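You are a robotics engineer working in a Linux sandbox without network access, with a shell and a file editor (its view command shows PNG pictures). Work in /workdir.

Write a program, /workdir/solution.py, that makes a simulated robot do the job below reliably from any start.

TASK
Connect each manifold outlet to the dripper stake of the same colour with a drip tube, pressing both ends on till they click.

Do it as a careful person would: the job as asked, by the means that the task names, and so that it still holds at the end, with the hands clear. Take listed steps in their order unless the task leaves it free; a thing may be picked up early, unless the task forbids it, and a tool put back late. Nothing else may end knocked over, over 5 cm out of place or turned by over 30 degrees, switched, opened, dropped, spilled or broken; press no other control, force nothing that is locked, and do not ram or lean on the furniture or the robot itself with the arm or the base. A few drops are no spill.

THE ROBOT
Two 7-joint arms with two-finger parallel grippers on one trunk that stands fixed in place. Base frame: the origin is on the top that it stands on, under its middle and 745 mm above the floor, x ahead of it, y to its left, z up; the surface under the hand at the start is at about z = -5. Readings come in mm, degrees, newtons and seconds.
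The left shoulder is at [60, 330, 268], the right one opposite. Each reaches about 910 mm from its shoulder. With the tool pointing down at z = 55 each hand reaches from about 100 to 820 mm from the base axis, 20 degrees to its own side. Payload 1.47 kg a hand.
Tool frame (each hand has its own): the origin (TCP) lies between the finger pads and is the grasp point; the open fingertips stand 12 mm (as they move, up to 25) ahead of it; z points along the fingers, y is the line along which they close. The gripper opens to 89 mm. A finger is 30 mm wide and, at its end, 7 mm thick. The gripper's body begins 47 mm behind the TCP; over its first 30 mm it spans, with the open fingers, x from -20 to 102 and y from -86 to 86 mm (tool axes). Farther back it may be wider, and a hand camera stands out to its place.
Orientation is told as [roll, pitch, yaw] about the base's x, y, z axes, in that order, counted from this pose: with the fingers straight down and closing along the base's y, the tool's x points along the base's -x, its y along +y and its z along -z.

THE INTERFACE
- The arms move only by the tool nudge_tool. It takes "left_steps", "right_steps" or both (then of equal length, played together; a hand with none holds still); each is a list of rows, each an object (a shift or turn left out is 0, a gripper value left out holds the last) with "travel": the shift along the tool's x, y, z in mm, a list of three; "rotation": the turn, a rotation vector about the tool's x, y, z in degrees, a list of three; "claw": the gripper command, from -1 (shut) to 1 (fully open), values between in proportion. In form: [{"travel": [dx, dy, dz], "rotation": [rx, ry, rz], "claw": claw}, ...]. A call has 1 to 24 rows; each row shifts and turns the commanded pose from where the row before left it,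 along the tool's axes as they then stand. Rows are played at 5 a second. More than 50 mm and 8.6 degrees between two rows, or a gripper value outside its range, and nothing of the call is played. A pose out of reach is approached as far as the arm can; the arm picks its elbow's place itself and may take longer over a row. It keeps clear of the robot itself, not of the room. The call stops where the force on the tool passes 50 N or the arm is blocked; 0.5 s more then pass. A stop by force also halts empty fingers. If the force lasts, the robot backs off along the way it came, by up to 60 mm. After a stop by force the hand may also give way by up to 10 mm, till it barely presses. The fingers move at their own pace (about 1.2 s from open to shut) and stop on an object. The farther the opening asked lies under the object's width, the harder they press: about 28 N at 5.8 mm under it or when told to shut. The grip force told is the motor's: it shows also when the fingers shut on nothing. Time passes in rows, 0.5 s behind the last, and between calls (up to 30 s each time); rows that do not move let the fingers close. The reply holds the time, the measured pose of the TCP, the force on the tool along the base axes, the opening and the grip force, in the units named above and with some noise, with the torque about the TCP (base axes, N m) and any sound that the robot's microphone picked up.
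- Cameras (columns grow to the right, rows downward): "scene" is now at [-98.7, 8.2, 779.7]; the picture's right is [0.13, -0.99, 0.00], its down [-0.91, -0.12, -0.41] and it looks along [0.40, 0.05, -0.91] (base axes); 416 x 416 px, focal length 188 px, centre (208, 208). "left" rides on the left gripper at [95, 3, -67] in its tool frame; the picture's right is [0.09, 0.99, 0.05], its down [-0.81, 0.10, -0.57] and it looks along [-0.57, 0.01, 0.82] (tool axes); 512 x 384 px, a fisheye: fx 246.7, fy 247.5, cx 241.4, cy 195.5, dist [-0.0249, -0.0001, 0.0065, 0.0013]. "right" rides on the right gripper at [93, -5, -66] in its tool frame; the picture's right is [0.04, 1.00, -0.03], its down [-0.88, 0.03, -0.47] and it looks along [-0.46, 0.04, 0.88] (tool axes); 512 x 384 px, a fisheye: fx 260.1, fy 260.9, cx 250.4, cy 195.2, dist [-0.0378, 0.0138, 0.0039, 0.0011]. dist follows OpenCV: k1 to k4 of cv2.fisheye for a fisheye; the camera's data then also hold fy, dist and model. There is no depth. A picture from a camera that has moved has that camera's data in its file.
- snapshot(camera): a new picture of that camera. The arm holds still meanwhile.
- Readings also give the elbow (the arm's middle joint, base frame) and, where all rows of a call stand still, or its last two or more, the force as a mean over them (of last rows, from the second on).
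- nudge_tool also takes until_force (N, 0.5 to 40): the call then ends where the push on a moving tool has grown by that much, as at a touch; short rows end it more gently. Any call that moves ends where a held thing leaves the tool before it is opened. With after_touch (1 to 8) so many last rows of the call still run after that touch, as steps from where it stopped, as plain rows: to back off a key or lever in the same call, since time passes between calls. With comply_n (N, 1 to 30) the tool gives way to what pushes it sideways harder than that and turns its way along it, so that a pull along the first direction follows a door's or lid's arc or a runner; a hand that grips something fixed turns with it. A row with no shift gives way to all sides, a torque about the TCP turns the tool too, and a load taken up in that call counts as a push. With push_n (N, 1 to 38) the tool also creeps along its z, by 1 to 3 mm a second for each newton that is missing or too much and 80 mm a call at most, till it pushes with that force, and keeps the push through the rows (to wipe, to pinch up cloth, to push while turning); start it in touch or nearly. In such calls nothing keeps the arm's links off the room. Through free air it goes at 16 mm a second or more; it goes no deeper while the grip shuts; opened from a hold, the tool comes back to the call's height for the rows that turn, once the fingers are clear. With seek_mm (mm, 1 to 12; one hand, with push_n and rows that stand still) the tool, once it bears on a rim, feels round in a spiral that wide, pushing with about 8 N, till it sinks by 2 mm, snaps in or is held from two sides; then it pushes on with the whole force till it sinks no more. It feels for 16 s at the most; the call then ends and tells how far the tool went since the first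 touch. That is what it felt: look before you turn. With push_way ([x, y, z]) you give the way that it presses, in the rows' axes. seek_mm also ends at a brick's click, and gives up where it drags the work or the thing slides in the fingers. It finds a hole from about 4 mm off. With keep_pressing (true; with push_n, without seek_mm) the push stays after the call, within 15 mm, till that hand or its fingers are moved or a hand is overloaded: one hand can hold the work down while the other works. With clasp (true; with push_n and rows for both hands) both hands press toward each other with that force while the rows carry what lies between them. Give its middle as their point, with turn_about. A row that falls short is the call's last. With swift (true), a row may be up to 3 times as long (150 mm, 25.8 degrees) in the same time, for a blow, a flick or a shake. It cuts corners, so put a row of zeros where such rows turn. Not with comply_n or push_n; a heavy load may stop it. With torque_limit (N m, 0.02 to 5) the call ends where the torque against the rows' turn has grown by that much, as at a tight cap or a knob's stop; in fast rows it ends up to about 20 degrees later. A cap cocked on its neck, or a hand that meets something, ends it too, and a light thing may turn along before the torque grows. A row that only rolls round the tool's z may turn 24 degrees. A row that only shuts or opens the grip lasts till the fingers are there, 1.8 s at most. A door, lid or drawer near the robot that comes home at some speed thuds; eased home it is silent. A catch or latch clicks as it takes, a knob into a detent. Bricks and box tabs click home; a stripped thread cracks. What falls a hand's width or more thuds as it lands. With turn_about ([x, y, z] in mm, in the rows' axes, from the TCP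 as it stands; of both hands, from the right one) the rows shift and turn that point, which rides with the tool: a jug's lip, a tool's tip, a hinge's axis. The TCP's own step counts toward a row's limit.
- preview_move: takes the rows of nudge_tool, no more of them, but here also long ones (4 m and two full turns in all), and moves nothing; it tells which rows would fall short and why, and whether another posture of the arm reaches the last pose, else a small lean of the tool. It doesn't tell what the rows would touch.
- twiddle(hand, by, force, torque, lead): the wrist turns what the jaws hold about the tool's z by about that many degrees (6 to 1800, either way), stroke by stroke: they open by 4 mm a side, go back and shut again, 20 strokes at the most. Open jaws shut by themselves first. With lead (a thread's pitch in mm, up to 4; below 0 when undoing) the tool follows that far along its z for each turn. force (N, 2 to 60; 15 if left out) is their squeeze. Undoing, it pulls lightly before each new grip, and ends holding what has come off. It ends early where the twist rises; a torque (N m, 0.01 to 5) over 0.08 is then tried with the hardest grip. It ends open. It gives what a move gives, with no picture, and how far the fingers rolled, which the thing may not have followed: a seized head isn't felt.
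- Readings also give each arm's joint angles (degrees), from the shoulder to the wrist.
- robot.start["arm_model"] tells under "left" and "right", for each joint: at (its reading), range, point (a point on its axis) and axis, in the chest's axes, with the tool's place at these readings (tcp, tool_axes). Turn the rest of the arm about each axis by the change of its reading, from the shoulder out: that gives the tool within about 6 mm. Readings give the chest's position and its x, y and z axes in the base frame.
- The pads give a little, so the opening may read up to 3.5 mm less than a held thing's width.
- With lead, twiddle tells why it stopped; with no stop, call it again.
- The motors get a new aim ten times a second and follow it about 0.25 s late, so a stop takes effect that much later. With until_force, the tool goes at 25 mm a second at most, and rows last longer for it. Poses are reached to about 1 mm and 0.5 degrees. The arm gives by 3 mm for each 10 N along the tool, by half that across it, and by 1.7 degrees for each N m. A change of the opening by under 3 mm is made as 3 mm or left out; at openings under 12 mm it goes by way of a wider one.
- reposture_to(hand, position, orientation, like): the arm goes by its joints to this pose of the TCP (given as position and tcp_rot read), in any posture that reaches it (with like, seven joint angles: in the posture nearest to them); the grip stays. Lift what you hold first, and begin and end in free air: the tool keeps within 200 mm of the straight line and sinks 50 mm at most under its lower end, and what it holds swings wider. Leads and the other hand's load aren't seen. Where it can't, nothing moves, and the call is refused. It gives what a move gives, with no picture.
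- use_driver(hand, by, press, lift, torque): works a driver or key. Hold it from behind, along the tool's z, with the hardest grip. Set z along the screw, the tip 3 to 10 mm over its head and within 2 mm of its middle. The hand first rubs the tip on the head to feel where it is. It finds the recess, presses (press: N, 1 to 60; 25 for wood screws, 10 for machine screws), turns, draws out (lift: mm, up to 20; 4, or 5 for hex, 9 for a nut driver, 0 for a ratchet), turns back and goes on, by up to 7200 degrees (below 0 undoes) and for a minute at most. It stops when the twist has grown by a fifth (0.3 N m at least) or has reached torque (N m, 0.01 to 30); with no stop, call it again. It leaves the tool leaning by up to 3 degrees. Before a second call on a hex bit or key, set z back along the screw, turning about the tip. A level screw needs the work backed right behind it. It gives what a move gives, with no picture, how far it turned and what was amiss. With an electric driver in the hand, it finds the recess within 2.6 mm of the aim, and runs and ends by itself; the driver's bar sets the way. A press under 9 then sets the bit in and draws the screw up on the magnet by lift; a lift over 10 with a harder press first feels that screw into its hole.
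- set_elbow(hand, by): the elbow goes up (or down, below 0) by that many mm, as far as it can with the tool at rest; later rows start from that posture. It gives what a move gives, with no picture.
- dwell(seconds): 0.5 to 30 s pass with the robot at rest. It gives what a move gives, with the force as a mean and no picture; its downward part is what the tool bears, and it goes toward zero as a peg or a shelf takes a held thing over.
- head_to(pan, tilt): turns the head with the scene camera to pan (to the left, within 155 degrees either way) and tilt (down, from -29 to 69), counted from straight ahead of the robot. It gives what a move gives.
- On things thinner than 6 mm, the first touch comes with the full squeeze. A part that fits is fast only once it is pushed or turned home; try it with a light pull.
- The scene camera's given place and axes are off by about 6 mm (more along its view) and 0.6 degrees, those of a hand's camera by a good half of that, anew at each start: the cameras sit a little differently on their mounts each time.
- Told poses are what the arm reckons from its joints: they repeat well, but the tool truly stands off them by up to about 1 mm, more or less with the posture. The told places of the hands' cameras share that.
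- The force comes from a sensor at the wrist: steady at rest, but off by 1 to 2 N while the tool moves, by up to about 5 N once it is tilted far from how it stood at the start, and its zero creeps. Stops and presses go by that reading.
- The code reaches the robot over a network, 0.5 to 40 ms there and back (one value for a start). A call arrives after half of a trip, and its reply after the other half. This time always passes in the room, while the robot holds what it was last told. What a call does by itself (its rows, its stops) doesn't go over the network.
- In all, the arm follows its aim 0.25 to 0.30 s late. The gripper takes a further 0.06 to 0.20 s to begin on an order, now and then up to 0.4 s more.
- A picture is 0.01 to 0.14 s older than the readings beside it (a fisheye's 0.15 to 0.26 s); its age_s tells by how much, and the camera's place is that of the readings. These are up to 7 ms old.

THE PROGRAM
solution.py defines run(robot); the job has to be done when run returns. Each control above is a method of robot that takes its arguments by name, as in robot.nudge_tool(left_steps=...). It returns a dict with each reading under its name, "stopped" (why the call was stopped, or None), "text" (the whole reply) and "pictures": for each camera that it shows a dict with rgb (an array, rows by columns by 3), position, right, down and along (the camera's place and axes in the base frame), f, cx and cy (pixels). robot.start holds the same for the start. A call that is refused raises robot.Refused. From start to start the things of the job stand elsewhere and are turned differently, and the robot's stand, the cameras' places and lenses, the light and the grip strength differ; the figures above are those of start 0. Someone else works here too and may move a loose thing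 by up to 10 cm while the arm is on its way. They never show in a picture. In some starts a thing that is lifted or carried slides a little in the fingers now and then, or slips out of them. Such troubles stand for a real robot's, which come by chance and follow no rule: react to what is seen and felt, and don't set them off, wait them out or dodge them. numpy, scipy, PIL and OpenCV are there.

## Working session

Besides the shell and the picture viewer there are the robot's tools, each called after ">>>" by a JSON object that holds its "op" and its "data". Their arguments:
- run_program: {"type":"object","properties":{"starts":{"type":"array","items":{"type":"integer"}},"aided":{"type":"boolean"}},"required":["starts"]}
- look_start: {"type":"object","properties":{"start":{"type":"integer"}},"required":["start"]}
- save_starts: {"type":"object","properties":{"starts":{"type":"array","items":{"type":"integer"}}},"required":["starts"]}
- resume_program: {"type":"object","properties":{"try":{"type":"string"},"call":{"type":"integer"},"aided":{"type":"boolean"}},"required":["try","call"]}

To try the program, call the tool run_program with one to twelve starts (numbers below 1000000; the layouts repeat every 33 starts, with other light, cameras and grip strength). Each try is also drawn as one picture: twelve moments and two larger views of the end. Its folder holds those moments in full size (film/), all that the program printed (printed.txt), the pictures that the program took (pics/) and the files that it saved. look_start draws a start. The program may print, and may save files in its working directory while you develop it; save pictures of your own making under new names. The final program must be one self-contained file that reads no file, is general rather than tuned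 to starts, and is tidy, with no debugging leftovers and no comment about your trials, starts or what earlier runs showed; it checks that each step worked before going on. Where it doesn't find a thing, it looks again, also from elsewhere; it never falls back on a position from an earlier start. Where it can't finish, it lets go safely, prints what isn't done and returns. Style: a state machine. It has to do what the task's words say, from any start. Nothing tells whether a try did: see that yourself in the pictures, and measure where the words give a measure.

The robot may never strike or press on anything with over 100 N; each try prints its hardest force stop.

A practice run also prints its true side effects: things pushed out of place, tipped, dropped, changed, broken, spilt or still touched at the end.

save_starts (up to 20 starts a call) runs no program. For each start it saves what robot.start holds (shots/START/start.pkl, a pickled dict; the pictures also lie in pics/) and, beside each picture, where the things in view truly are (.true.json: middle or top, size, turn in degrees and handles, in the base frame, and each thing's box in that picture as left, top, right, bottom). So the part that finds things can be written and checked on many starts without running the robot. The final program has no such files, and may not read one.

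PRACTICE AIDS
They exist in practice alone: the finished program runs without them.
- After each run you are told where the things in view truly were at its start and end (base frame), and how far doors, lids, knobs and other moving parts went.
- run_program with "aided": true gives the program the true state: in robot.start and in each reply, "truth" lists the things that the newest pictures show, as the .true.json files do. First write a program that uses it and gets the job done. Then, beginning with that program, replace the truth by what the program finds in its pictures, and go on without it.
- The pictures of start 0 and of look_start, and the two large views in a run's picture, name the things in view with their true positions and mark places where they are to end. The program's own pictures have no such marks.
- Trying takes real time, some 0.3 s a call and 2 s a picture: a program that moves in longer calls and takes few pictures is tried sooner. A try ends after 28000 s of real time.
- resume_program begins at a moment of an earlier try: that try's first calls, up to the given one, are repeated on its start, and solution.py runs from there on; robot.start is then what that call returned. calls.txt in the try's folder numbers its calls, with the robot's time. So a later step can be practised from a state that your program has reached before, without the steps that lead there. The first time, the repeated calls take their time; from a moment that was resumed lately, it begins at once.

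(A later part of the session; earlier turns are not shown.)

```bash
cd /workdir && sed -n 1,420p src/f_job.py
```

```text
# ---------------------------------------------------------------- the state machine

SETBACKS_PER_TUBE = 24
MISSES_PER_PICK = 3
STOPS_IN_A_ROW = 5
OUTLOOKS = np.array([(0, 0, 0), (-110, -40, 0), (170, -150, 0), (-40, 130, 0), (-60, -190, 20)])


class Job:
    """Each state is a method that does one step, checks it and returns the next state."""

    def __init__(self, robot):
        self.arms = Arms(robot)
        self.bench = None
        self.partners = None        # for each stake, its outlet
        self.stances = None         # for each stake, the ways to stand at it and at its outlet
        self.stance = None          # the one in use
        self.joined = set()
        self.pick = None
        self.tried = []             # earlier picks, which are not repeated while there are others
        self.hanging = None         # where the tube's free connector is expected
        self.misses = 0             # setbacks since a hand last took a connector
        self.grips = {}             # by hand: the held connector in the tool's frame
        self.mountable = set()      # hands whose grip is fit for mounting
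        self.snapped = set()        # hands whose end of the tube is on its port
        self.protrusion = {}        # by hand, as measured before mounting
        self.tare = {}              # by hand: the load on the tool before it touches
        self.setbacks = 0

    def run(self):
        state = self.survey
        while state:
            note(self, state.__name__)  # dbg
            try:
                state = state()
            except (Trouble, self.arms.robot.Refused) as trouble:
                print(f"{state.__name__}: {trouble}")
                self.setbacks += 1
                state = self.finish if state == self.give_up else self.recover

    # ---- moves and checks that several states share

    def park_pose(self, hand):
        side = SIDE[hand]
        y = side * max(side * self.bench.origin[1] + 350.0, 150.0)
        return tool_pose([390.0, y, self.bench.z + CLEAR_HEIGHT], 0.0, -10.0)

    def elsewhere(self):
        """A shift that gives a new viewpoint after each setback."""
        return 25.0 * min(self.setbacks, 1) * toward(130.0 * self.setbacks)

    def raised(self, pose, height=CLEAR_HEIGHT):
        return pose._replace(p=at_height(pose.p, max(pose.p[2], self.bench.z + height)))

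    def rise(self, hand):
        """Lifts a hand clear of the tubes; where it catches on one, it backs away and tries again."""
        arms = self.arms
        for _ in range(3):
            now = arms.pose(hand)
            if now.p[2] > self.bench.z + 245.0 or not arms.touch(hand, self.raised(now, 255.0), step=5.0):
                break
            print('# caught', hand, now.p, arms.pose(hand).p)  # dbg
            arms.move(hand, now, shifted(now, 40.0 * toward(now.yaw)), step=10.0, must_arrive=False)
        arms.move(hand, self.raised(arms.pose(hand)), must_arrive=False)
        now = arms.pose(hand)
        if now.p[2] < self.bench.z + 280.0:
            arms.move(hand, self.raised(tool_pose(now.p + [50.0, 0.0, 0.0], now.yaw)), must_arrive=False)

    def park(self, *hands):
        arms = self.arms
        for hand in sorted(hands, key=lambda hand: arms.pose(hand).p[0]):
            arms.move(hand, self.raised(arms.pose(hand)), must_arrive=False)
            if not arms.reposture(hand, self.park_pose(hand)):
                print('reposture refused', hand)  # dbg
                arms.move(hand, self.park_pose(hand), must_arrive=False)
                arms.reposture(hand, self.park_pose(hand))

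    def back_out(self, hand):
        """A hand lets go of what it holds, backs out from under the tubes and rises."""
        arms = self.arms
        arms.set_jaws(hand, np.clip(arms.opening(hand), 32.0, 89.0))
        self.forget_grip(hand)
        now = arms.pose(hand)
        back = at_height(-now.R[:, 2], max(-now.R[2, 2], 0.7))
        way = [shifted(now, 45.0 * back)]
        for by, straighter in product((160.0, 120.0, 80.0), (0.0, 0.4, 0.8)):
            far = shifted(now, by * back)
            far = between(far, tool_pose(far.p, far.yaw), straighter)
            if arms.reaches({hand: way + [far]}):
                way.append(far)
                break
        print('back', hand, round(norm(way[-1].p - now.p)), round(angle_between(way[-1].R[:, 2], -UP)))  # dbg
        if now.p[2] < self.bench.z + 290.0:
            if arms.stops[hand] != 2:           # where backing out was stopped too, the way is straight up
                arms.move(hand, *way, step=20.0, must_arrive=False)
            self.rise(hand)

    def withdraw(self, *hands):
        """The farther hand backs out first; after a setback it is the other way round."""
        for hand in sorted(hands, key=lambda hand: self.arms.pose(hand).p[0], reverse=self.setbacks % 2 == 0):
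            self.back_out(hand)
        self.park(*hands)

    def grip_at_port(self, hand):
        """A hand goes to its port and shuts; tells whether it holds a connector there."""
        arms = self.arms
        pose = mount_pose(self.stance.ends[hand])
        near = backed_off(pose, 60.0)
        arms.move(hand, self.raised(tool_pose(near.p + 60.0 * self.bench.v, pose.yaw)), self.raised(near, 265.0), near,
                  step=30.0, opening=32.0)
        arms.move_exactly(hand, pose)
        self.tare[hand], self.protrusion[hand] = arms.load(hand), 0.0
        arms.set_jaws(hand, 0.0)
        return arms.holds(hand, MOUNT_GRIP)

    def forget_grip(self, hand):
        self.grips.pop(hand, None)
        self.mountable.discard(hand)

    def check_grips(self):
        for hand, grip in self.grips.items():
            if not self.arms.holds(hand, grip):
                raise Trouble(f"the {hand} hand has lost its connector")

    def go_on_with_one_hand(self):
        self.check_grips()
        return self.hold_out if self.misses < MISSES_PER_PICK else self.lay_down

    def reachable_paths(self, stance, poses, lead_in=False):
        """Mounting paths from these poses that both arms can follow, with room to press; or None."""
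        for head_start in (0.0, 0.5, 1.0):
            paths = mounting_paths(self.bench, stance, poses, head_start)
            if self.arms.reaches({hand: [poses[hand]] * lead_in + path[:2]
                                  + [shifted(path[-1], -30.0 * UP), backed_off(path[-1], 30.0)]
                                  for hand, path in paths.items()}):
                return paths
        return None

    def mouth_yaw(self, hand, grip, stance):
        """Where a held connector points while the other end changes hands.

        For the last change it points to the robot, as at its outlet, so that the tube is not twisted.
        """
        if hand == stance.stake_hand or grip is not MOUNT_GRIP:
            return self.bench.yaw + SIDE[hand] * 90.0
        _, hanging = next(holding_poses(self.bench, hand, grip, 0.0))
        ahead = heading(hanging - SHOULDER[hand])
        return np.clip(self.bench.yaw + 180.0 * np.sign(stance.ends[hand].yaw), ahead - 165.0, ahead + 165.0)

    def mouth_height(self, hand):
        centre = in_base(self.arms.pose(hand), MOUNT_GRIP.centre)
        return centre[2] - BODY_HALF - self.protrusion[hand] - self.stance.ends[hand].top[2]

    # ---- states: getting to know the bench

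    def survey(self):
        arms = self.arms
        for hand in sorted(HANDS, key=lambda hand: -abs(arms.pose(hand).p[1])):
            arms.reposture(hand, tool_pose([340.0, 260.0 * SIDE[hand], 330.0], 0.0))
        for x, y in product((300.0, 400.0), (150.0, 330.0)):
            place = np.array([x, y, 330.0]) + np.abs(self.elsewhere())
            arms.move_together({hand: [tool_pose(place * [1, SIDE[hand], 1], 0.0)] for hand in HANDS}, opening=89.0)
            for hand in HANDS:
                tops = find_ports(arms.look(hand))
                if tops is not None:
                    self.bench = Bench(tops)
                    return self.measure_ports
        raise Trouble("the outlets and stakes are not to be seen")

    def measure_ports(self):
        arms, views, colours = self.arms, {}, {}
        self.park(*HANDS)
        for hand in HANDS:
            side, elsewhere = SIDE[hand], self.elsewhere()
            arms.move(hand, tool_pose(self.bench.point(0.0, -20.0, 290.0) + elsewhere, self.bench.yaw))
            views[hand] = [arms.look(hand)]
            tops = find_ports(views[hand][0])
            if tops is None:
                raise Trouble("the outlets and stakes are not where they seemed")
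            bench = self.bench = Bench(tops)
            colours[hand] = [collar_colour(views[hand][0], top) for top in tops]
            for u, v, height, yaw, lean in ((110, -60, 200, 75, 35), (0, 0, 215, 0, 30),
                                            (10, -60, 180, -90, -30), (0, -100, 200, -160, 30)):
                pose = tool_pose(bench.point(side * u, v, height) + elsewhere, bench.yaw + side * yaw, lean)
                if arms.reaches({hand: [pose]}):
                    arms.move(hand, pose, must_arrive=False)
                    views[hand].append(arms.look(hand))
            self.park(hand)
        tops, scatter = adjust_ports(views, tops, colours)
        self.partners, mismatch = pair_by_colour(colours)
        print('ports', [len(v) for v in views.values()], round(scatter, 2), round(mismatch, 3), self.partners, Bench(tops).origin, round(Bench(tops).yaw))  # dbg
        if scatter > 0.8 or mismatch > 0.12 or norm(unevenness(tops)).max() > 3.0:
            for mounting in arms.mounting.values():
                mounting[:] = 0.0
            raise Trouble("the collars do not fit the pictures")
        self.bench = Bench(tops)
        self.stances = [possible_stances(self.bench, self.partners, stake) for stake in range(PAIRS)]
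        return self.find_tube

    # ---- states: fetching a tube

    def next_stance(self, connectors):
        """The first stance of the best plan that the arms can carry out."""
        leftward = sum(np.sign(self.bench.local(connector.centre)[0]) for connector in connectors)
        while True:
            plan = best_order(self.stances, self.joined, "left" if leftward >= 0 else "right")
            stance = next((stance for stance in plan if not stance.previewed), None)
            if stance is None:
                print('plan', *(f'{s.stake}{s.stake_hand[0]}{s.ends[s.stake_hand].yaw - self.bench.yaw:+.0f}{s.ends[OTHER[s.stake_hand]].yaw - self.bench.yaw:+.0f}/{s.cost:.0f}+{s.clashes[[*self.joined, *(t.stake for t in plan[:i])]].sum():.0f}' for i, s in enumerate(plan)))  # dbg
                return plan[0]
            taker, holder = stance.stake_hand, OTHER[stance.stake_hand]
            pose, hanging = list(holding_poses(self.bench, holder, MOUNT_GRIP,
                                               self.mouth_yaw(holder, MOUNT_GRIP, stance)))[-1]
            poses = {holder: pose, taker: tool_pose(hanging, self.bench.yaw + SIDE[taker] * 90.0, LEAN)}
            stance.previewed = True
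            if not self.reachable_paths(stance, poses, lead_in=True):
                print('  no', stance.stake, taker[0], *(round(e.yaw - self.bench.yaw) for e in stance.ends.values()), [why(l[2]['text']) for l in self.arms.robot.log[-3:]])  # dbg
                stance.cost += 1000.0

    def choose_pick(self, picks):
        """Settles on the first of these picks that is in reach; tells whether there is one."""
        for pick in picks[:100]:
            pose = pick_pose(self.bench, pick.target, pick.yaw, pick.lean)
            if self.arms.reaches({pick.hand: [self.raised(pose, 240.0), shifted(pose, -8.0 * UP)]}):
                self.pick = pick
                return True
        return False

    def find_tube(self):
        """Looks for the loose tubes, from elsewhere if need be, and chooses one."""
        arms, bench = self.arms, self.bench
        connectors, stretches = [], []
        outlooks = np.roll(OUTLOOKS, -(self.setbacks // 5), axis=0)
        for outlook, good_enough in zip(outlooks, (15.0, 0.0, -15.0, -30.0, -np.inf)):
            for hand in HANDS:
                pose = shifted(self.park_pose(hand), outlook * [1, SIDE[hand], 1] + self.elsewhere())
                if outlook.any() and arms.reaches({hand: [pose]}):
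                    arms.move(hand, pose)
                view = arms.look(hand)
                for connector in lying_connectors(view, bench, view.p, 440.0, lenient=self.setbacks % 3 == 2):
                    if all(norm(connector.centre - known.centre) > 14.0 for known in connectors):
                        connectors.append(connector)
                        stretches += lying_stretches(view, bench, connector.centre - 70.0 * connector.mouth, 50.0)
            if outlook.any():
                self.park(*HANDS)
            self.stance = self.next_stance(connectors)
            print('seen', len(connectors), len(stretches))  # dbg
            targets = connectors + narrow_gaps(connectors) + stretches
            picks = possible_picks(bench, targets, self.stance.stake_hand, self.tried)
            if self.choose_pick([pick for pick in picks if pick.merit > good_enough]):
                return self.approach
        raise Trouble("no loose tube is to be had")

    def approach(self):
        """The hand goes over the chosen tube, and chooses its grip anew by what it sees from there."""
        arms, bench, planned = self.arms, self.bench, self.pick
        hand, pose = planned.hand, pick_pose(bench, planned.target, planned.yaw, planned.lean)
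        self.tried.append(planned)
        arms.move(hand, self.raised(pose, 240.0), shifted(pose, 90.0 * UP), opening=60.0)
        view = arms.look(hand)
        palette = Palette(view, bench)
        connectors = lying_connectors(view, bench, pose.p, 150.0, lenient=True)
        targets = connectors + narrow_gaps(connectors) + lying_stretches(view, bench, pose.p, 130.0)
        picks = [pick for pick in possible_picks(bench, targets, hand, self.tried[:-1])
                 if pick.hand == hand and norm(pick.target.centre - planned.target.centre) < 130.0
                 and not any(map(palette.connector_at, finger_spots(pick)))]
        picks.sort(key=lambda pick: 0.1 * abs(pick.yaw - planned.yaw) - pick.merit
                   + 0.2 * norm(pick.target.centre - planned.target.centre))
        if not self.choose_pick(picks):
            raise Trouble("the tube is not to be had where it was seen")
        self.tried[-1] = self.pick
        print('pick', hand, self.pick.target.centre, self.pick.target.radius, *np.round(self.pick[2:]), 'moved', round(norm(self.pick.target.centre - planned.target.centre)), round(self.pick.yaw - planned.yaw), check(self, self.pick.target))  # dbg
        return self.grasp if self.pick.target.radius else self.part

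    def descend(self, opening):
        """The picking hand feels its way down; returns the height at which it met something."""
        arms = self.arms
        hand, target, yaw, lean, *_ = self.pick
        now, pose = arms.pose(hand), pick_pose(self.bench, target, yaw, lean)
        if turn_needed(now, pose) > 30.0 or norm((now.p - pose.p)[:2]) > 30.0:
            arms.move(hand, self.raised(now, 200.0), self.raised(pose, 200.0))
        arms.move(hand, shifted(pose, 70.0 * UP), shifted(pose, 22.0 * UP), step=25.0, opening=opening)
        arms.touch(hand, shifted(pose, -6.0 * UP), step=1.5)
        return arms.pose(hand).p[2] - pose.p[2]

    def part(self):
        """The shut fingers come down between two connectors and open, which rolls these apart."""
        self.descend(0.0)
        self.arms.set_jaws(self.pick.hand, self.pick.opening)
        print('# parted', self.pick.hand, self.pick.target.centre, self.pick.lean)  # dbg
        self.setbacks += 1
        return self.recover

    def grasp(self):
        arms = self.arms
        hand, target, *_ = self.pick
        if self.descend(self.pick.opening) > 8.0:
            raise Trouble("the fingers met something above the bench")
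        arms.move(hand, shifted(arms.pose(hand), 0.3 * target.radius * UP))
        arms.set_jaws(hand, 0.0)
        if not arms.holds(hand, target):
            raise Trouble("the jaws missed the tube")
        now = arms.pose(hand)
        self.grips = {hand: target._replace(centre=(target.centre - now.p) @ now.R, mouth=target.mouth @ now.R)}
        self.misses = 0 if target.radius == BODY_RADIUS else MISSES_PER_PICK
        return self.carry

    def carry(self):
        """Lifts the tube and takes it round the end of the planter."""
        arms, bench = self.arms, self.bench
        (hand, grip), = self.grips.items()
        now = arms.pose(hand)
        u, v, _ = bench.local(now.p)
        goal, _ = next(holding_poses(bench, hand, grip, self.mouth_yaw(hand, grip, self.stance)))
        arms.move(hand, shifted(now, 60.0 * UP), self.raised(now, 200.0), step=35.0)
        if v < 150.0 and SIDE[hand] * u < 0.0:
            return self.take_back
        path = []
        for share, corner in [(0.4, min(v, 60.0))] * int(v < 150.0) + [(0.8, 170.0)]:
            place = bench.point(SIDE[hand] * 290.0, corner, CLEAR_HEIGHT + 20.0)
            place[0] = np.clip(place[0], 280.0, 550.0)
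            path.append(tool_pose(place, now.yaw + share * (goal.yaw - now.yaw)))
        arms.move(hand, *path, step=35.0)
        return self.go_on_with_one_hand()

    # ---- states: changing hands

    def hold_out(self):
        """The empty hand waits aside while the other holds the tube so that its far connector hangs free."""
        arms, bench = self.arms, self.bench
        (holder, grip), = self.grips.items()
        taker = OTHER[holder]
        mouth_yaw = self.mouth_yaw(holder, grip, self.stance)
        change = np.sign(mouth_yaw) * (35.0 if abs(mouth_yaw) < 120.0 else 12.0) * (self.setbacks % 3)
        options = [way for yaw in (mouth_yaw - change, mouth_yaw) for way in holding_poses(bench, holder, grip, yaw)]
        outward = bench.yaw + SIDE[taker] * 90.0
        waiting = at_height(options[-1][1] + 250.0 * toward(outward), bench.z + CLEAR_HEIGHT)
        arms.move(taker, tool_pose(waiting, np.clip(arms.pose(taker).yaw, -140.0, 140.0)),
                  tool_pose(waiting, outward), must_arrive=False)
        for pose, self.hanging in options:
            turning = at_height(options[-1][1], bench.z + CLEAR_HEIGHT)
            yaws = (arms.pose(holder).yaw, pose.yaw)
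            path = [tool_pose(turning, yaw) for yaw in yaws if np.ptp(yaws) > 90.0] + [pose]
            if arms.reaches({holder: path}):
                break
            print('  no hold', holder, pose.p, round(pose.yaw), why(arms.robot.log[-1][2]['text']))  # dbg
        arms.move(holder, *path, step=30.0)
        if self.misses:
            arms.shake(holder)
        self.check_grips()
        return self.take

    def take(self):
        """The empty hand finds the hanging connector and grips it for mounting."""
        arms, bench = self.arms, self.bench
        holder, = self.grips
        hand, views = OTHER[holder], []
        outward = bench.yaw + SIDE[hand] * 90.0
        for yaw in outward + SIDE[hand] * np.array([-12.0, 24.0]):
            arms.move(hand, tool_pose(self.hanging + 118.0 * toward(yaw) + 130.0 * UP, yaw, LEAN),
                      opening=89.0, must_arrive=False)
            views.append(arms.look(hand))
        connector = hanging_connector(views, self.hanging)
        print('hang', holder[0], 'M' * (holder in self.mountable) + 'SO'[holder != self.stance.stake_hand], bench.local(connector.centre) - bench.local(self.hanging), 100 * bench.axes @ connector.mouth, round(connector.score, 2), check(self, connector))  # dbg
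        if connector.score < 0.09:
            raise Trouble("the hanging connector is not to be seen")
        for righted, swing in product((0.0, 0.5), (0.0, -20.0, 20.0, -40.0, 40.0, 60.0)):
            yaw = outward + SIDE[hand] * swing
            pose = taking_pose(connector, yaw, righted)
            if keeps_clear(bench, pose) and arms.reaches({hand: [backed_off(pose, 110.0), backed_off(pose, -5.0)]}):
                break
            print('  no take', round(yaw), keeps_clear(bench, pose) and why(arms.robot.log[-1][2]['text']))  # dbg
        else:
            raise Trouble("the hanging connector is out of reach")
        arms.move(hand, backed_off(pose, 110.0), backed_off(pose, 40.0), step=25.0, opening=64.0)
        connector = fit_connector(views + [arms.look(hand)], connector, 2.0)
        print('    refit', round(connector.score, 2), check(self, connector))  # dbg
        if connector.score < 0.05:
            raise Trouble("the hanging connector is not where it was seen")
        arms.move_exactly(hand, taking_pose(connector, yaw, righted))
        arms.set_jaws(hand, 0.0)
        self.grips[hand] = MOUNT_GRIP
        arms.look(holder); arms.look(hand); print('     held', arms.opening(hand), check_grip(self, hand))  # dbg
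        self.check_grips()
        self.misses = 0
        self.mountable = self.mountable | {hand} if hand == self.stance.stake_hand else {hand}
        return self.bring if holder in self.mountable else self.let_go

    def let_go(self):
        """The hand whose grip is not fit for mounting lets its end of the tube hang."""
        arms = self.arms
        holder, = self.mountable
        hand = OTHER[holder]
        away = SIDE[holder] * self.bench.u
        arms.move(holder, self.raised(shifted(arms.pose(holder), 40.0 * away), 220.0), must_arrive=False)
        arms.set_jaws(hand, 60.0)
        self.forget_grip(hand)
        arms.move(hand, shifted(backed_off(arms.pose(hand), 25.0), -70.0 * away), must_arrive=False)
        return self.go_on_with_one_hand()

    # ---- states: mounting

    def bring(self):
        """Both hands take their connectors to just over the ports."""
        arms, planned = self.arms, self.stance
        poses = {hand: arms.pose(hand) for hand in HANDS}
        alike = [stance for stance in self.stances[planned.stake] if stance.stake_hand == planned.stake_hand
                 and all(abs(stance.ends[hand].yaw - planned.ends[hand].yaw) < 65.0 for hand in HANDS)]
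        alike.sort(key=lambda stance: stance.cost + stance.clashes[list(self.joined)].sum())
        for stance in alike:
            paths = self.reachable_paths(stance, poses)
            if paths:
                self.stance = stance
                break
            print('  no bring', *(round(e.yaw - self.bench.yaw) for e in stance.ends.values()), [why(l[2]['text']) for l in self.arms.robot.log[-3:]])  # dbg
        else:
            planned.cost += 1000.0
            self.misses = MISSES_PER_PICK
            raise Trouble("the ports are out of reach")
        arms.move_together({hand: path[:-1] for hand, path in paths.items()}, step=30.0)
```

```bash
cd /workdir && sed -n 420,620p src/f_job.py; cat dev.py
```

```text
        arms.move_together({hand: path[:-1] for hand, path in paths.items()}, step=30.0)
        arms.move_together({hand: path[-1:] for hand, path in paths.items()}, step=10.0)
        self.check_grips()
        return self.seat

    def fitting_hand(self):
        """The outlet's end is fitted first."""
        hand = self.stance.stake_hand
        return hand if self.snapped else OTHER[hand]

    def seat(self):
        """A connector is lowered, and feels round till it sits on its barb."""
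        arms, hand = self.arms, self.fitting_hand()
        self.mountable.discard(hand)            # if this fails, the grip is not to be trusted
        self.protrusion[hand] = protrusion(arms.look(hand))
        if abs(self.protrusion[hand]) > 3.0:    # a grey thing behind it may mislead: look against another background
            now = arms.pose(hand)
            arms.move(hand, shifted(now, 30.0 * UP), step=15.0, must_arrive=False)
            self.protrusion[hand] = min(self.protrusion[hand], protrusion(arms.look(hand)), key=abs)
        print('over', hand, round(self.stance.ends[hand].yaw - self.bench.yaw), self.protrusion[hand], check_grip(self, hand))  # dbg
        if not -5.5 < self.protrusion[hand] < 10.5:
            raise Trouble("the connector has slid in the jaws")
        above = mount_pose(self.stance.ends[hand], BARB + 6.0 + self.protrusion[hand])
        arms.move(hand, self.raised(above, arms.pose(hand).p[2] - self.bench.z), above, step=15.0)
        arms.sounds["click"] = 0
        for back, aside in ((-0.7, 0.0), (-4.0, 0.0), (2.5, 0.0), (-1.0, 3.0), (-1.0, -3.0)):
            start = shifted(above, back * toward(above.yaw) + aside * above.R[:, 1])
            arms.move_exactly(hand, start)
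            self.tare[hand] = arms.load(hand)
            arms.touch(hand, shifted(start, -(BARB + 6.0) * UP))
            h0, t0 = self.mouth_height(hand), arms.readings['time']  # dbg
            touched = self.mouth_height(hand)
            if touched > BARB - 4.5:
                arms.play({hand: [{}, {}]}, push_n=10.0, seek_mm=3.0, push_way=(-UP @ start.R).tolist())
            self.check_grips()
            now = arms.pose(hand)
            print('seat', hand, round(h0, 1), round(self.mouth_height(hand), 1), np.array([toward(now.yaw), now.R[:, 1]]) @ (now.p - above.p), round(arms.readings['time'] - t0), arms.readings.get('heard') or '')  # dbg
            sunk = self.mouth_height(hand) < np.clip(touched, BARB, BARB + 4.0) - 3.0
            if arms.sounds["click"] or sunk and norm((now.p - start.p)[:2]) < 5.5:
                return self.press
            arms.move(hand, now._replace(p=at_height(now.p, above.p[2])), step=4.0)
        raise Trouble("the connector did not find its barb")

    def push(self, hand, newtons, steps):
        """Brings the push on a connector to that force; a sound or a loose connector ends it early."""
        arms, start, sounds = self.arms, self.mouth_height(hand), self.arms.sounds.copy()
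        for _ in range(steps):
            force = arms.push(hand, newtons, self.tare[hand], self.stance.ends[hand].top + 8.0 * UP)
            TRACE.append(f'{force[2]:.0f}/{self.mouth_height(hand):.1f}/{angle_between(arms.pose(hand).R[:, 2], -UP) - LEAN:.0f}')  # dbg
            settled = norm(force - newtons * UP) < 2.0 if newtons > 10.0 else force[2] < newtons + 1.5
            if settled or arms.sounds != sounds or not min(start, -3.5) <= self.mouth_height(hand) < start + 3.0:
                break

    def press(self):
        """Presses the connector till it clicks, tries it with a light pull and presses it right home."""
        hand, sounds = self.fitting_hand(), self.arms.sounds
        for newtons, steps in ((37.0, 18), (5.0, 10), (39.0, 18), (5.0, 10), (43.0, 18)):
            if not sounds["click"] and self.mouth_height(hand) > -3.5:
                self.push(hand, newtons, steps)
        home = self.mouth_height(hand)
        TRACE.append('snap' * sounds['click'])  # dbg
        self.push(hand, -3.0, 14)
        if not sounds["click"] or self.mouth_height(hand) > home + 2.5:
            print('press', hand, *TRACE); TRACE.clear()  # dbg
            raise Trouble("the connector did not click on")
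        self.snapped.add(hand)
        self.push(hand, 28.0, 5)
        self.push(hand, 4.0, 10)
        print('press', hand, *TRACE); TRACE.clear()  # dbg
        if len(self.snapped) == 2:
            return self.release
        if self.stance.crowded:
            self.back_out(hand)
        return self.seat

    def release(self):
        self.withdraw(*HANDS)
        return self.inspect

    def inspect(self):
        """Looks whether both ends have stayed on; where it is in doubt, a hand feels for the connector."""
        palettes = [Palette(self.arms.look(hand), self.bench) for hand in HANDS]
        for hand, end in self.stance.ends.items():
            if not any(palette.connector_at(end.top + np.outer((14, 19, 24, 29), UP)) for palette in palettes):
                print('# doubt', hand)  # dbg
                if not self.grip_at_port(hand):
                    self.snapped.discard(hand)
                    raise Trouble("a connector has come off again")
                self.withdraw(hand)
        self.joined.add(self.stance.stake)
        self.snapped, self.setbacks = set(), 0
        print('joined', self.stance.stake, dict(self.arms.sounds))  # dbg
        return self.find_tube if len(self.joined) < PAIRS else self.finish

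    # ---- states: after a setback

    def recover(self):
        """Clears the empty hands away and goes on from what the others still hold."""
        arms = self.arms
        if self.setbacks > SETBACKS_PER_TUBE or sum(arms.stops.values()) > STOPS_IN_A_ROW:
            return self.give_up
        if self.stances is None:
            return self.survey
        if len(self.snapped) == 2:
            return self.release
        arms.rest(1.0)
        empty = [hand for hand in HANDS if hand not in self.grips or not arms.holds(hand, self.grips[hand])]
        if empty:
            self.withdraw(*empty)
        if self.snapped:
            return self.seat if self.mountable - self.snapped else self.pull_off
        self.misses += 1
        return self.take_back if self.grips else self.find_tube

    def pull_off(self):
        """Takes the one fitted end off again, so that the other can be gripped anew."""
        arms = self.arms
        hand, = self.snapped
        if hand not in self.grips:
            if not self.grip_at_port(hand):
                self.snapped.clear()
                raise Trouble("the fitted connector is gone")
            self.grips[hand] = MOUNT_GRIP
        for pull in range(6, 44, 4):
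            self.check_grips()
            self.push(hand, -pull, 2)
            if self.mouth_height(hand) > 5.0:
                print('pull', *TRACE); TRACE.clear()  # dbg
                self.snapped.clear()
                return self.take_back
        raise Trouble("the connector does not come off")

    def take_back(self):
        """Lifts the tube clear and takes it over the strip, where the hands can change their grips."""
        arms, bench = self.arms, self.bench
        height = 280.0 if len(self.grips) == 2 else 400.0
        poses = {hand: self.raised(arms.pose(hand), height) for hand in self.grips}
        middle = np.mean([pose.p for pose in poses.values()], axis=0)
        if bench.local(middle)[1] < 60.0:
            u = bench.ahead + 110.0 * sum(SIDE[hand] for hand in poses)
            way = at_height(bench.point(u, 140.0, 0.0) - middle, 0.0)
            for by in (0.0 * way, way):
                arms.move_together({hand: [shifted(pose, by)] for hand, pose in poses.items()},
                                   step=25.0, must_arrive=False)
        if len(self.grips) == 1:
            return self.go_on_with_one_hand()
        self.check_grips()
        self.stance.cost += 20.0
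        if len(self.mountable) == 2 and self.misses < MISSES_PER_PICK:
            return self.bring
        if len(self.mountable) != 1:
            self.mountable = {self.stance.stake_hand}
        return self.let_go

    def lay_down(self):
        """Lays the tube out on the bare strip with its ends apart, to be picked up afresh."""
        arms, bench = self.arms, self.bench
        (hand, grip), = self.grips.items()
        self.park(OTHER[hand])
        if self.misses > MISSES_PER_PICK:
            self.park(hand)
        mouth_yaw = bench.yaw + SIDE[hand] * 90.0
        places = [bench.point(bench.ahead + SIDE[hand] * along, v, height) for along, v, height
                  in ((0, 170, 290), (10, STRIP, 210), (150, STRIP, 50), (150, STRIP, grip.radius + 3))]
        for most_lean in (LEAN, 30.0, 15.0, 0.0):
            path = [carrying_pose(hand, grip, place, mouth_yaw, most_lean) for place in places]
            if arms.reaches({hand: path}):
                break
        arms.move(hand, *path[:-1], step=25.0)
        arms.touch(hand, path[-1])
        arms.set_jaws(hand, 45.0)
        self.forget_grip(hand)
        print('# laid', hand, grip.radius, round(steepness(grip)), most_lean)  # dbg
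        arms.move(hand, shifted(arms.pose(hand), 40.0 * toward(mouth_yaw) + 25.0 * UP), must_arrive=False)
        self.tried.append(self.pick._replace(target=grip._replace(centre=places[-1])))      # the other end is next
        self.setbacks += 1
        return self.recover

    def give_up(self):
        """Lays down a tube that is only held, and takes the hands away."""
        self.misses = MISSES_PER_PICK
        state = self.take_back
        while self.grips and not self.snapped:
            state = state()
        if self.bench:
            self.withdraw(*HANDS)
        return self.finish

    def finish(self):
        for hand in list(self.grips):
            self.arms.set_jaws(hand, 40.0)
        for stake in sorted(set(range(PAIRS)) - self.joined):
            print(f"Not done: stake {stake + 1} from the left is not connected to its outlet.")
        if len(self.joined) == PAIRS:
            print("Each outlet is connected to its stake.")


def run(robot):
    Job(robot).run()


# ---- development wrapper: records every call
import pickle as _pickle, time as _time
np.set_printoptions(precision=1, suppress=True, linewidth=200)
class _Recorder:
    def __init__(s, robot):
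        s._r = robot; s.start = robot.start; s.Refused = robot.Refused; s.log = []; s.note = ''; s.truth = None
    def __getattr__(s, name):
        f = getattr(s._r, name)
        def call(**k):
            r = f(**k)
            if name == 'snapshot': s.truth = r.get('truth')
            q = dict(r)
            if q.get('pictures'):
                q['pictures'] = {c: dict(p, rgb=cv2.imencode('.png', np.asarray(p['rgb'], np.uint8))[1]) for c, p in q['pictures'].items()} if name == 'snapshot' else None
            s.log.append((name, k, q, s.note)); return r
        return call
def note(job, name):
    job.arms.robot.note = dict(state=name, tops=job.bench and np.vstack([job.bench.outlets, job.bench.stakes]), mounting={h: m.copy() for h, m in job.arms.mounting.items()},
                               hanging=getattr(job, 'hanging', None), grips={h: tuple(g) for h, g in job.grips.items()}, ends=job.stance and {h: tuple(e) for h, e in job.stance.ends.items()})
TRACE = []
import re as _re
def why(t):
    if 'every row' in t: return 'ok'
    return ','.join(h[0] + r + w.replace('the arm would meet the ', '').replace('the arm is ', '')[:9] for h, r, w in _re.findall(r'(left|right) hand would fall short: [^(]*\(row (\d+): ([^;]*);', t)) + ('+' if 'another posture' in t else '')
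def _nearest(job, p):
    T = [t for t in job.arms.robot.truth or [] if t['name'] == 'tube connector']
    return min(T, key=lambda t: norm(np.array(t['centre']) - p)) if T else None
def check(job, c):
    t = _nearest(job, c.centre)
    return t and f"err{c.centre - 4 * c.mouth - t['centre']} dtilt {angle_between(c.mouth, -UP) - t.get('tilt', 0):.0f}"
def check_grip(job, hand):
    pose = job.arms.pose(hand); g = job.grips[hand]; c = in_base(pose, g.centre); m = pose.R @ g.mouth; t = _nearest(job, c)
    if not t: return ''
    d = (np.array(t['centre']) + 4 * m - c) @ pose.R
    return f"n,y,m{np.array([d @ np.cross([0, 1, 0], g.mouth), d[1], d @ g.mouth])} tilt {angle_between(m, -UP):.0f}/{t.get('tilt', 0)}"
_run = run
_print = print
_REC = []
def print(*a):
    s = ' '.join(map(str, a)); n = len(_REC[0].log) if _REC else 0
    open('trace.txt', 'a').write(f'{n} {s}\n')
    if s.split(' ')[0].endswith(':') or s.startswith(('Not done', 'Each', 'reposture', '#')): _print(n, s[:130])
def run(robot):
    rec = _Recorder(robot); t = _time.time(); _REC.append(rec)
    try: _run(rec)
    finally:
        _pickle.dump((robot.start, rec.log), open('log.pkl', 'wb')); _print('calls', len(rec.log), 'real', round(_time.time() - t), 'cpu', round(_time.process_time()))
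```

```bash
cd /workdir && cat src/e_grips.py; cat off.py tail.py t36.py mkres.py ed.py
```

```text
# ---------------------------------------------------------------- grips

LEAN = 45.0                             # between the tool and a connector held for mounting
MOUNT_GRIP = Connector(np.array([8.2, 0.0, 19.5]), turn([0.0, LEAN, 0.0]) @ UP)     # in the tool's frame
CLEAR_HEIGHT = 320.0                    # of the TCP over the bench, for travelling

Pick = namedtuple("Pick", "hand target yaw lean opening merit")


def gripper_points(opening):
    """Points on the gripper's hull, in the tool's frame."""
    half = opening / 2
    layers = [((-15, 0, 15), (half, half + 8), FINGERTIP), ((-15, 15), (half + 14,), 0.0),
              ((-15, 15), (half + 38,), -30.0), ((-32, 32), (20, 55), -61.0),
              ((60, 102), (15,), -47.0), ((-57, 120), (20,), -85.0), ((-57, 50), (45,), -130.0)]
    return np.array([(x, side * y, z) for xs, ys, z in layers for x, y, side in product(xs, ys, (-1, 1))])


def in_base(pose, points):
    return pose.p + points @ pose.R.T


def backed_off(pose, by):
    return shifted(pose, -by * pose.R[:, 2])


def wrist_offset(hand, pose):
    """From the shoulder to the wrist, as seen from above."""
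    return (backed_off(pose, 250.0).p - SHOULDER[hand])[:2]


def wound(hand, pose):
    """The same pose, with the yaw, give or take full turns, that the wrist reaches most easily."""
    ahead = heading(wrist_offset(hand, pose))
    return pose._replace(yaw=ahead + wrap(pose.yaw - ahead))


def pick_pose(bench, target, yaw, lean):
    """The pose with the fingertips at the bench top on both sides of a lying connector or stretch."""
    corner = np.array([15.0 * np.sign(lean), 0.0, FINGERTIP])
    place = target.centre + np.sign(lean) * min(12.0, 170.0 / max(abs(lean), 1.0)) * toward(yaw)
    return tool_pose(at_height(place, bench.z), yaw, lean, point=corner)


def finger_spots(pick):
    """For each finger, points beside the target where it comes down."""
    along = pick.target.centre + np.outer((-12.0, -6.0, 0.0, 6.0, 12.0), pick.target.mouth)
    return [along + side * (pick.opening / 2 + 4.0) * np.cross(UP, pick.target.mouth) for side in (-1, 1)]


def finger_room(pose, opening, others):
    """How far the fingers stay from other connectors and the tubes' ends."""
    fingers = np.array(list(product(np.linspace(-15, 15, 5), np.outer((-1, 1), opening / 2 + np.array([0, 7.5])).flat,
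                                    np.linspace(0.0, FINGERTIP, 4))))
    along = np.arange(-45.0, 11.0, 5.0)
    gaps = [norm(in_base(pose, fingers)[:, None] - other.centre - np.outer(along, other.mouth))
            - np.where(along < -16.0, TUBE_RADIUS, BODY_RADIUS) for other in others]
    return np.min(gaps, initial=np.inf)


def possible_picks(bench, targets, favoured_hand, tried):
    """Ways to pick up a tube that keep the gripper clear, the most promising first."""
    picks = []
    for seen, tailward, hand, flip in product(targets, (0.0, 8.0, 16.0), HANDS, (0.0, 180.0)):
        if tailward and (seen.radius == TUBE_RADIUS or bench.clearance(seen.centre) > 35.0):
            continue
        target = seen._replace(centre=seen.centre - tailward * seen.mouth)
        others = [other for other in targets if other is not seen and other.radius == BODY_RADIUS
                  and norm(other.centre - target.centre) < 120.0]
        worth = 20.0 * target.score - 1.5 * tailward - 5.0 * (flip != 0.0) - 18.0 * (hand != favoured_hand)
        worth -= 40.0 * (SIDE[hand] * bench.local(target.centre)[0] < -100.0)
        ways = product((0.0, -18.0, 18.0, -32.0, 32.0, -45.0, -55.0), (38.0, 30.0, 25.0, 22.0))
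        if target.radius == TUBE_RADIUS:
            worth -= 40.0
            ways = product((0.0, -18.0, 18.0), (20.0,))
        elif not target.radius:
            worth, others = worth - 55.0, []
            ways = product((0.0, -18.0, 18.0, -32.0, 32.0), (50.0,))
        for lean, opening in ways:
            pose = wound(hand, pick_pose(bench, target, heading(target.mouth) + flip, lean))
            wrist = wrist_offset(hand, pose)
            winding = abs(pose.yaw - heading(wrist))
            room = min(bench.clearance(in_base(pose, gripper_points(opening))).min(),
                       finger_room(pose, opening, others))
            merit = worth + min(room, 16.0) + 1.2 * min(room, opening / 2 - target.radius)
            merit -= 0.008 * lean ** 2 + 0.2 * max(0.0, winding - 110.0)
            merit -= 0.4 * max(0.0, 220.0 - norm(wrist)) + 0.1 * max(0.0, norm(wrist) - 520.0)
            merit -= sum(15.0 + 10.0 * (old.hand == hand and abs(old.yaw - pose.yaw) < 30.0 and old.lean == lean)
                         for old in tried if norm(old.target.centre - target.centre) < 14.0)
            if room > 2.0 and winding < 172.0 and 130.0 < norm(wrist) < 780.0:
                picks.append(Pick(hand, target, pose.yaw, lean, opening, merit))
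    return sorted(picks, key=lambda pick: -pick.merit)


def steepness(grip):
    """How steeply the tube leaves an upright tool."""
    return np.degrees(np.arcsin(grip.mouth[2]))


def carrying_pose(hand, grip, place, mouth_yaw, most_lean):
    """The pose that holds a connector at a place, as near to level as the lean allows."""
    lean = min(steepness(grip), most_lean)
    if grip.mouth[0] > 0:
        return tool_pose(place, mouth_yaw, -lean, point=grip.centre)
    return tool_pose(place, mouth_yaw - SIDE[hand] * 180.0, lean, point=grip.centre)


def holding_poses(bench, hand, grip, mouth_yaw):
    """Ways to hold a tube out over the bare strip behind the planter, as (pose, where its end hangs)."""
    side = SIDE[hand]
    u = side * np.clip(110.0 - side * bench.point(0.0, STRIP, 0.0)[1], -70.0, 300.0)
    for farthest, most_lean in ((600.0, 25.0), (570.0, 25.0), (570.0, 12.0), (540.0, 12.0), (520.0, 0.0)):
        v = STRIP - np.clip(bench.point(u, STRIP, 0.0)[0] - farthest, 0.0, 65.0)
        hanging = bench.point(u, v, 140.0)
        held = hanging + 75.0 * toward(mouth_yaw) + (200.0 - 1.4 * max(steepness(grip) - most_lean, 0.0)) * UP
        yield carrying_pose(hand, grip, held, mouth_yaw, most_lean), hanging


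def taking_pose(connector, yaw, righted):
    """The pose to grip a hanging connector; the share `righted` of its sideways tilt is left to the jaws."""
    sideways = toward(yaw + 90.0)
    way = connector.mouth - righted * (connector.mouth @ sideways) * sideways
    return tool_pose(connector.centre, yaw, LEAN, way, MOUNT_GRIP.centre)


def keeps_clear(bench, pose):
    """Whether an open gripper in this pose, and the wrist behind it, stay off the bench and its things."""
    hull = in_base(pose, gripper_points(64.0))
    wrist = in_base(pose, np.outer((-200.0, -280.0), UP))
    return (bench.clearance(hull).min() > 5.0 and hull[:, 2].min() > bench.z + 15.0
            and bench.clearance(wrist).min() > 40.0 and angle_between(pose.R[:, 2], -UP) < 82.0)


def protrusion(view):
    """How much farther than meant a held connector stands out of the jaws, by the hand's own picture."""
    along = np.arange(-28.0, 36.1, 0.5)
    front = MOUNT_GRIP.centre + 7.0 * np.cross([0.0, 1.0, 0.0], MOUNT_GRIP.mouth)
    strip = front + along[:, None, None] * MOUNT_GRIP.mouth + np.outer((-4.0, 0.0, 4.0), (0.0, 1.0, 0.0))
    rgb = view.at(view.rgb, in_base(view.tool, strip))
    gap = colour_gap(rgb[4:], rgb[:-4]).mean(axis=1)
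    shifts = np.arange(-8.0, 16.1, 0.5)
    ends, inside = (np.interp(shifts[:, None] + offsets, along[2:-2], gap / (gap + 0.25))
                    for offsets in ([-BODY_HALF, BODY_HALF], np.arange(-11.0, 11.1)))
    return shifts[np.argmax(ends.sum(axis=1) - inside.max(axis=1))]


# ---------------------------------------------------------------- where the hands stand to fit a tube

End = namedtuple("End", "top yaw")      # a port, and the yaw of the hand that serves it


@dataclass
class Stance:
    stake: int
    stake_hand: str
    ends: dict                          # an End for each hand
    cost: float
    clashes: np.ndarray                 # added cost for each other tube, if that is fitted earlier
    crowded: bool                       # the hands would touch, so that they have to take turns
    previewed: bool = False


def mount_pose(end, height=0.0):
    """The pose that holds a connector upright, its mouth at a height over a collar."""
    return tool_pose(end.top + (height + BODY_HALF) * UP, end.yaw, LEAN, point=MOUNT_GRIP.centre)


def ways_to_lean(bench, hand, top, best_yaw, swings, row_end):
    """(cost, End) for a hand at a port. Its camera hangs low, so it stays before the row or past its end."""
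    for swing in swings:
        pose = wound(hand, mount_pose(End(top, bench.yaw + best_yaw + swing)))
        camera = bench.local(top + 113.0 * toward(pose.yaw))
        gripper = top[:2] + np.outer((120.0, 190.0), toward(pose.yaw)[:2])
        own, other, mast = (norm(gripper - at[:2]) for at in (SHOULDER[hand], SHOULDER[OTHER[hand]], FEET[2]))
        cost = 0.4 * abs(swing) + max(0.0, 230.0 - own[-1]) + 0.5 * max(0.0, own[-1] - 520.0)
        cost += 0.6 * max(0.0, 230.0 - other.min()) + 0.4 * max(0.0, 60.0 - mast.min())
        if abs(camera[0]) > row_end[0] or camera[1] < row_end[1]:
            yield cost, End(top, pose.yaw)


def clashes(bench, partners, end):
    """How deep, seen from above, each fitted tube would reach into the gripper that serves a port."""
    offsets = np.linspace(bench.stakes, bench.outlets[partners], 12) - end.top
    along, across = offsets @ toward(end.yaw), offsets @ toward(end.yaw + 90.0)
    half_width = np.interp(along, (0.0, 8.0, 30.0, 55.0, 180.0, 200.0), (0.0, 30.0, 54.0, 63.0, 63.0, 0.0))
    return np.maximum(half_width - np.abs(across), 0.0).max(axis=0)


def possible_stances(bench, partners, stake):
    stances = []
    for hand in HANDS:
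        side, top = SIDE[hand], bench.stakes[stake]
        at_stake = ways_to_lean(bench, hand, top, side * 108.0, side * np.array([0, -6, -20, -40]), (230, -20))
        at_outlet = ways_to_lean(bench, OTHER[hand], bench.outlets[partners[stake]], 180.0,
                                 np.outer((10, 30, 50, 65, 80, 95, 110), (-1, 1)).ravel(), (150, -160))
        for (stake_cost, stake_end), (outlet_cost, outlet_end) in product(at_stake, at_outlet):
            cost = 2.0 * stake_cost + outlet_cost - 0.15 * side * bench.local(top)[0]
            depth = clashes(bench, partners, stake_end) + clashes(bench, partners, outlet_end)
            grippers = [in_base(mount_pose(end), np.outer(np.arange(-20.0, -250.0, -20.0), UP))
                        for end in (stake_end, outlet_end)]
            crowded = norm(grippers[0][:, None] - grippers[1]).min() < 118.0
            stances.append(Stance(stake, hand, {hand: stake_end, OTHER[hand]: outlet_end},
                                  cost + 40.0 * crowded, depth ** 2 / 15.0, crowded))
    return stances


def best_order(stances, joined, busier_hand):
    """The cheapest stances for the stakes not yet joined, in the order to take them."""
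    @cache
    def rest(done):
        plans = []
        for stake in set(range(PAIRS)) - done:
            costs = [stance.cost + stance.clashes[list(done)].sum() + 8.0 * (stance.stake_hand != busier_hand)
                     for stance in stances[stake]]
            cost, later = rest(done | {stake})
            plans.append((cost + min(costs), [stances[stake][np.argmin(costs)]] + later))
        return min(plans, key=lambda plan: plan[0], default=(0.0, []))

    return rest(frozenset(joined))[1]


def mounting_paths(bench, stance, poses, head_start):
    """For both hands, the way from these poses over the flowers and down to just over their ports."""
    goals = {hand: mount_pose(end, BARB + 16.0) for hand, end in stance.ends.items()}
    aside = np.mean([poses[hand].p - goals[hand].p for hand in HANDS], axis=0) @ bench.u
    paths = {}
    for hand, goal in goals.items():
        if stance.crowded and hand == stance.stake_hand:
            goal = shifted(goal, 45.0 * bench.v + 45.0 * UP + 30.0 * SIDE[hand] * bench.u)
        above = goal._replace(p=at_height(goal.p, bench.z + 265.0))
        yaw = poses[hand].yaw + head_start * (goal.yaw - poses[hand].yaw)
        behind = tool_pose(above.p + (1.0 - head_start) * aside * bench.u + 150.0 * bench.v, yaw, LEAN)
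        paths[hand] = [behind, above, shifted(goal, 25.0 * UP), goal]
    return paths


import pickle,glob,sys,json
for f in sorted(glob.glob('/workdir/src/*.py')): exec(compile(open(f).read(),f,'exec'))
from mont import mont
np.set_printoptions(precision=1,suppress=True,linewidth=220)
class Fake:
    def __init__(s,st): s.start=st
def load(run,start=None):
    d=glob.glob(f'/workdir/runs/{int(run):03d}_'+('*' if start is None else f'start{start}'))[0]
    st,log=pickle.load(open(d+'/log.pkl','rb')); A=Arms(Fake(st)); V=[]
    for i,(n,k,r,note) in enumerate(log):
        if 'left_position' in r: A.readings=r
        if n=='snapshot' and k['camera']!='scene':
            h=k['camera']; pic=r['pictures'][h]
            if pic['rgb'].ndim<3: pic=dict(pic,rgb=cv2.imdecode(pic['rgb'],1))
            if note: A.mounting[h][:]=note['mounting'][h]
            v=View(pic,A.mounting[h],A.pose(h),A.opening(h)); v.hand=h; v.truth=r.get('truth'); v.call=i; v.note=note; v.readings=A.readings; V.append(v)
    A.dir=d; A.log=log
    return A,V
def bgr(v): return np.ascontiguousarray(v.rgb[...,::-1].clip(0,255)).astype(np.uint8)
def crop(v,c,half=40,txt=None):
    p=v.project(c.centre).round().astype(int); k=160/(2*half)*1.5
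    im=cv2.copyMakeBorder(bgr(v),100,100,100,100,0)[p[1]+100-half:p[1]+100+half,p[0]+100-half:p[0]+100+half]
    im=cv2.resize(im,None,fx=k,fy=k,interpolation=cv2.INTER_CUBIC)
    for q in cylinder_outline(v,c.centre,c.mouth,BODY_RADIUS,BODY_HALF).pixels:
        cv2.circle(im,tuple(np.round((q-p+half+.5)*k-.5).astype(int)),1,(0,0,255),-1)
    if txt: cv2.putText(im,txt,(2,12),0,0.42,(0,255,255),1)
    return im
def tnear(v,p):
    T=[t for t in v.truth or [] if t['name']=='tube connector']
    return min(T,key=lambda t:norm(np.array(t['centre'])-p)) if T else None
def groups(V,state):
    G=[];last=None
    for v in V:
        if v.note['state']==state:
            if v.note is not last: G.append([])
            G[-1].append(v)
        last=v.note
    return G
exec(open('/workdir/off.py').read())
import re
A,V=load(sys.argv[1],sys.argv[2] if sys.argv[2]!='-' else None)
for spec in sys.argv[3:]:
  a,_,b=spec.partition(':'); a=int(a); b=int(b or a)
  for i,(n,k,r,note) in list(enumerate(A.log))[a-1:b]:
    if n in('dwell','snapshot'): continue
    s=f"{i+1} {note['state']} "+(n[:7]+' ' if n!='nudge_tool' else '')+' '.join(f'{a[0]}{len(b)}' if 'steps' in a else f'{a}={b}' for a,b in k.items() if not isinstance(b,list) or 'steps' in a)
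    if 'left_position' in r:
        A.readings=r
        for h in HANDS:
            if h+'_steps' in k or k.get('hand')==h: s+=f" |{A.pose(h).p.round().astype(int)} y{A.pose(h).yaw:.0f} J{np.array(r[h+'_joint angles']).round().astype(int)} o{A.opening(h):.0f}"+(f' F{A.load(h)[0].round()}' if norm(A.load(h)[0])>2 else '')
        s+=' '+' '.join(f'{a}: {b}' for a,b in r.items() if b and not a.startswith(('left_','right_','left joints','right joints','stopped in','chest','head p','time','text','pictures','truth')))[:230]
    elif n=='preview_move': s+=' '+r['text'][:260]
    print(re.sub(' +',' ',s).replace('[ ','['))
exec(open('/workdir/off.py').read())
A,V=load(*sys.argv[1:3])
for i,(n,k,r,note) in enumerate(A.log):
    if r.get('stopped') and ('limit' in r['stopped'] or 'blocked' in r['stopped']): print(i+1,note['state'],{a:b for a,b in k.items() if 'steps' not in a},r['stopped'][:200])
# mkres.py run start call state [joined...] -> eres.py that resumes the job there
import sys,pickle,glob,numpy as np
run,st,call,state,*joined=sys.argv[1:]
s,log=pickle.load(open(f'runs/{int(run):03d}_start{st}/log.pkl','rb')); n=log[int(call)-1][3]
open('eres.py','w').write(f'''

def run(robot):
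    job = Job(robot); job.bench = Bench(np.array({n['tops'].tolist()})); job.partners = np.array([2, 0, 1, 4, 3])
    for h, m in { {h:m.tolist() for h,m in n['mounting'].items()} }.items(): job.arms.mounting[h][:] = m
    job.stances = [possible_stances(job.bench, job.partners, stake) for stake in range(PAIRS)]
    job.joined = set({list(map(int,joined))}); job.survey = job.{state}
    job.run()
''')
def sub(p,a,b,count=1):
    p='/workdir/'+p; s=open(p).read(); assert a in s,(p,a); open(p,'w').write(s.replace(a,b,count))
def span(p,a,b,new):
    p='/workdir/'+p; s=open(p).read(); i=s.index(a); j=s.index(b,i) if b else len(s); open(p,'w').write(s[:i]+new+s[j:])
GEO,VIS,CON,ARM,GRP,JOB=('src/'+n+'.py' for n in 'a_geometry b_vision c_connectors d_arms e_grips f_job'.split())
```

```bash
cd /workdir && python tail.py 34 48 324:340 | cut -c1-420; echo; grep -h " seat " runs/030_*/trace.txt runs/034_*/trace.txt | awk '{ $1=""; print }' | sort -k3,3n | awk 'NR%2==0' | cut -c1-70 | paste - - | column -t -s$'\t' | head -80
```

```text
324 bring preview l5 r5 every row is in reach
325 bring l20 r20 |[322 -69 182] y-244 J[44 -6 21 140 117 0 66] o17 |[195 -49 140] y199 J[56 -39 30 174 -49 29 -74] o17 
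326 bring l3 r3 |[323 -69 158] y-244 J[39 -2 24 138 133 1 47] o17 |[196 -46 117] y199 J[48 -34 37 173 -57 24 -65] o17 
329 seat r2 |[195 -48 104] y198 J[44 -31 41 172 -61 23 -59] o17 
330 seat r1 |[196 -47 104] y199 J[43 -31 41 172 -62 22 -59] o17 
331 seat r9 until_force=4.0 |[196 -46 97] y199 J[40 -30 44 172 -66 22 -55] o17 stopped: stopped in row 6 (right hand): the force on the tool changed by as much as was asked; the commanded pose now lies on the row's line, as far along as the tool got
332 seat r2 push_n=10.0 seek_mm=3.0 |[196 -46 80] y199 J[30 -26 59 170 -80 26 -35] o16 stopped: stopped in row 2 (right hand): the force on the tool passed its limit at 111 N (the readings are from after the stop); the commanded pose is now the measured one the right tool went since the first touch: [0.1, 0.1, -15.4
333 press r1 |[196 -46 80] y199 J[30 -26 59 170 -80 25 -35] o16 F[1. 2. -5.] stops so far: 1, the hardest at 111 N
334 press r1 |[196 -46 80] y199 J[30 -26 59 169 -80 26 -35] o16 F[-1. -6. 10.] stops so far: 1, the hardest at 111 N
335 press r1 |[196 -46 80] y199 J[30 -26 60 169 -80 26 -34] o16 F[2. -3. 19.] stops so far: 1, the hardest at 111 N
336 press r1 |[197 -46 81] y199 J[30 -26 57 170 -80 24 -36] o16 F[1. -4. 26.] stops so far: 1, the hardest at 111 N
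337 press r1 |[196 -46 80] y199 J[31 -25 58 169 -81 27 -33] o16 F[1. -2. 30.] stops so far: 1, the hardest at 111 N
338 press r1 |[196 -46 80] y199 J[31 -25 58 170 -82 27 -33] o16 F[2. 3. 24.] stops so far: 1, the hardest at 111 N
339 press r1 |[197 -46 81] y199 J[31 -25 56 170 -81 26 -35] o16 F[-3. 1. 19.] stops so far: 1, the hardest at 111 N
340 press r1 |[196 -46 80] y199 J[31 -25 58 170 -82 27 -32] o16 F[0. 3. 12.] stops so far: 1, the hardest at 111 N
bash: column: command not found
```

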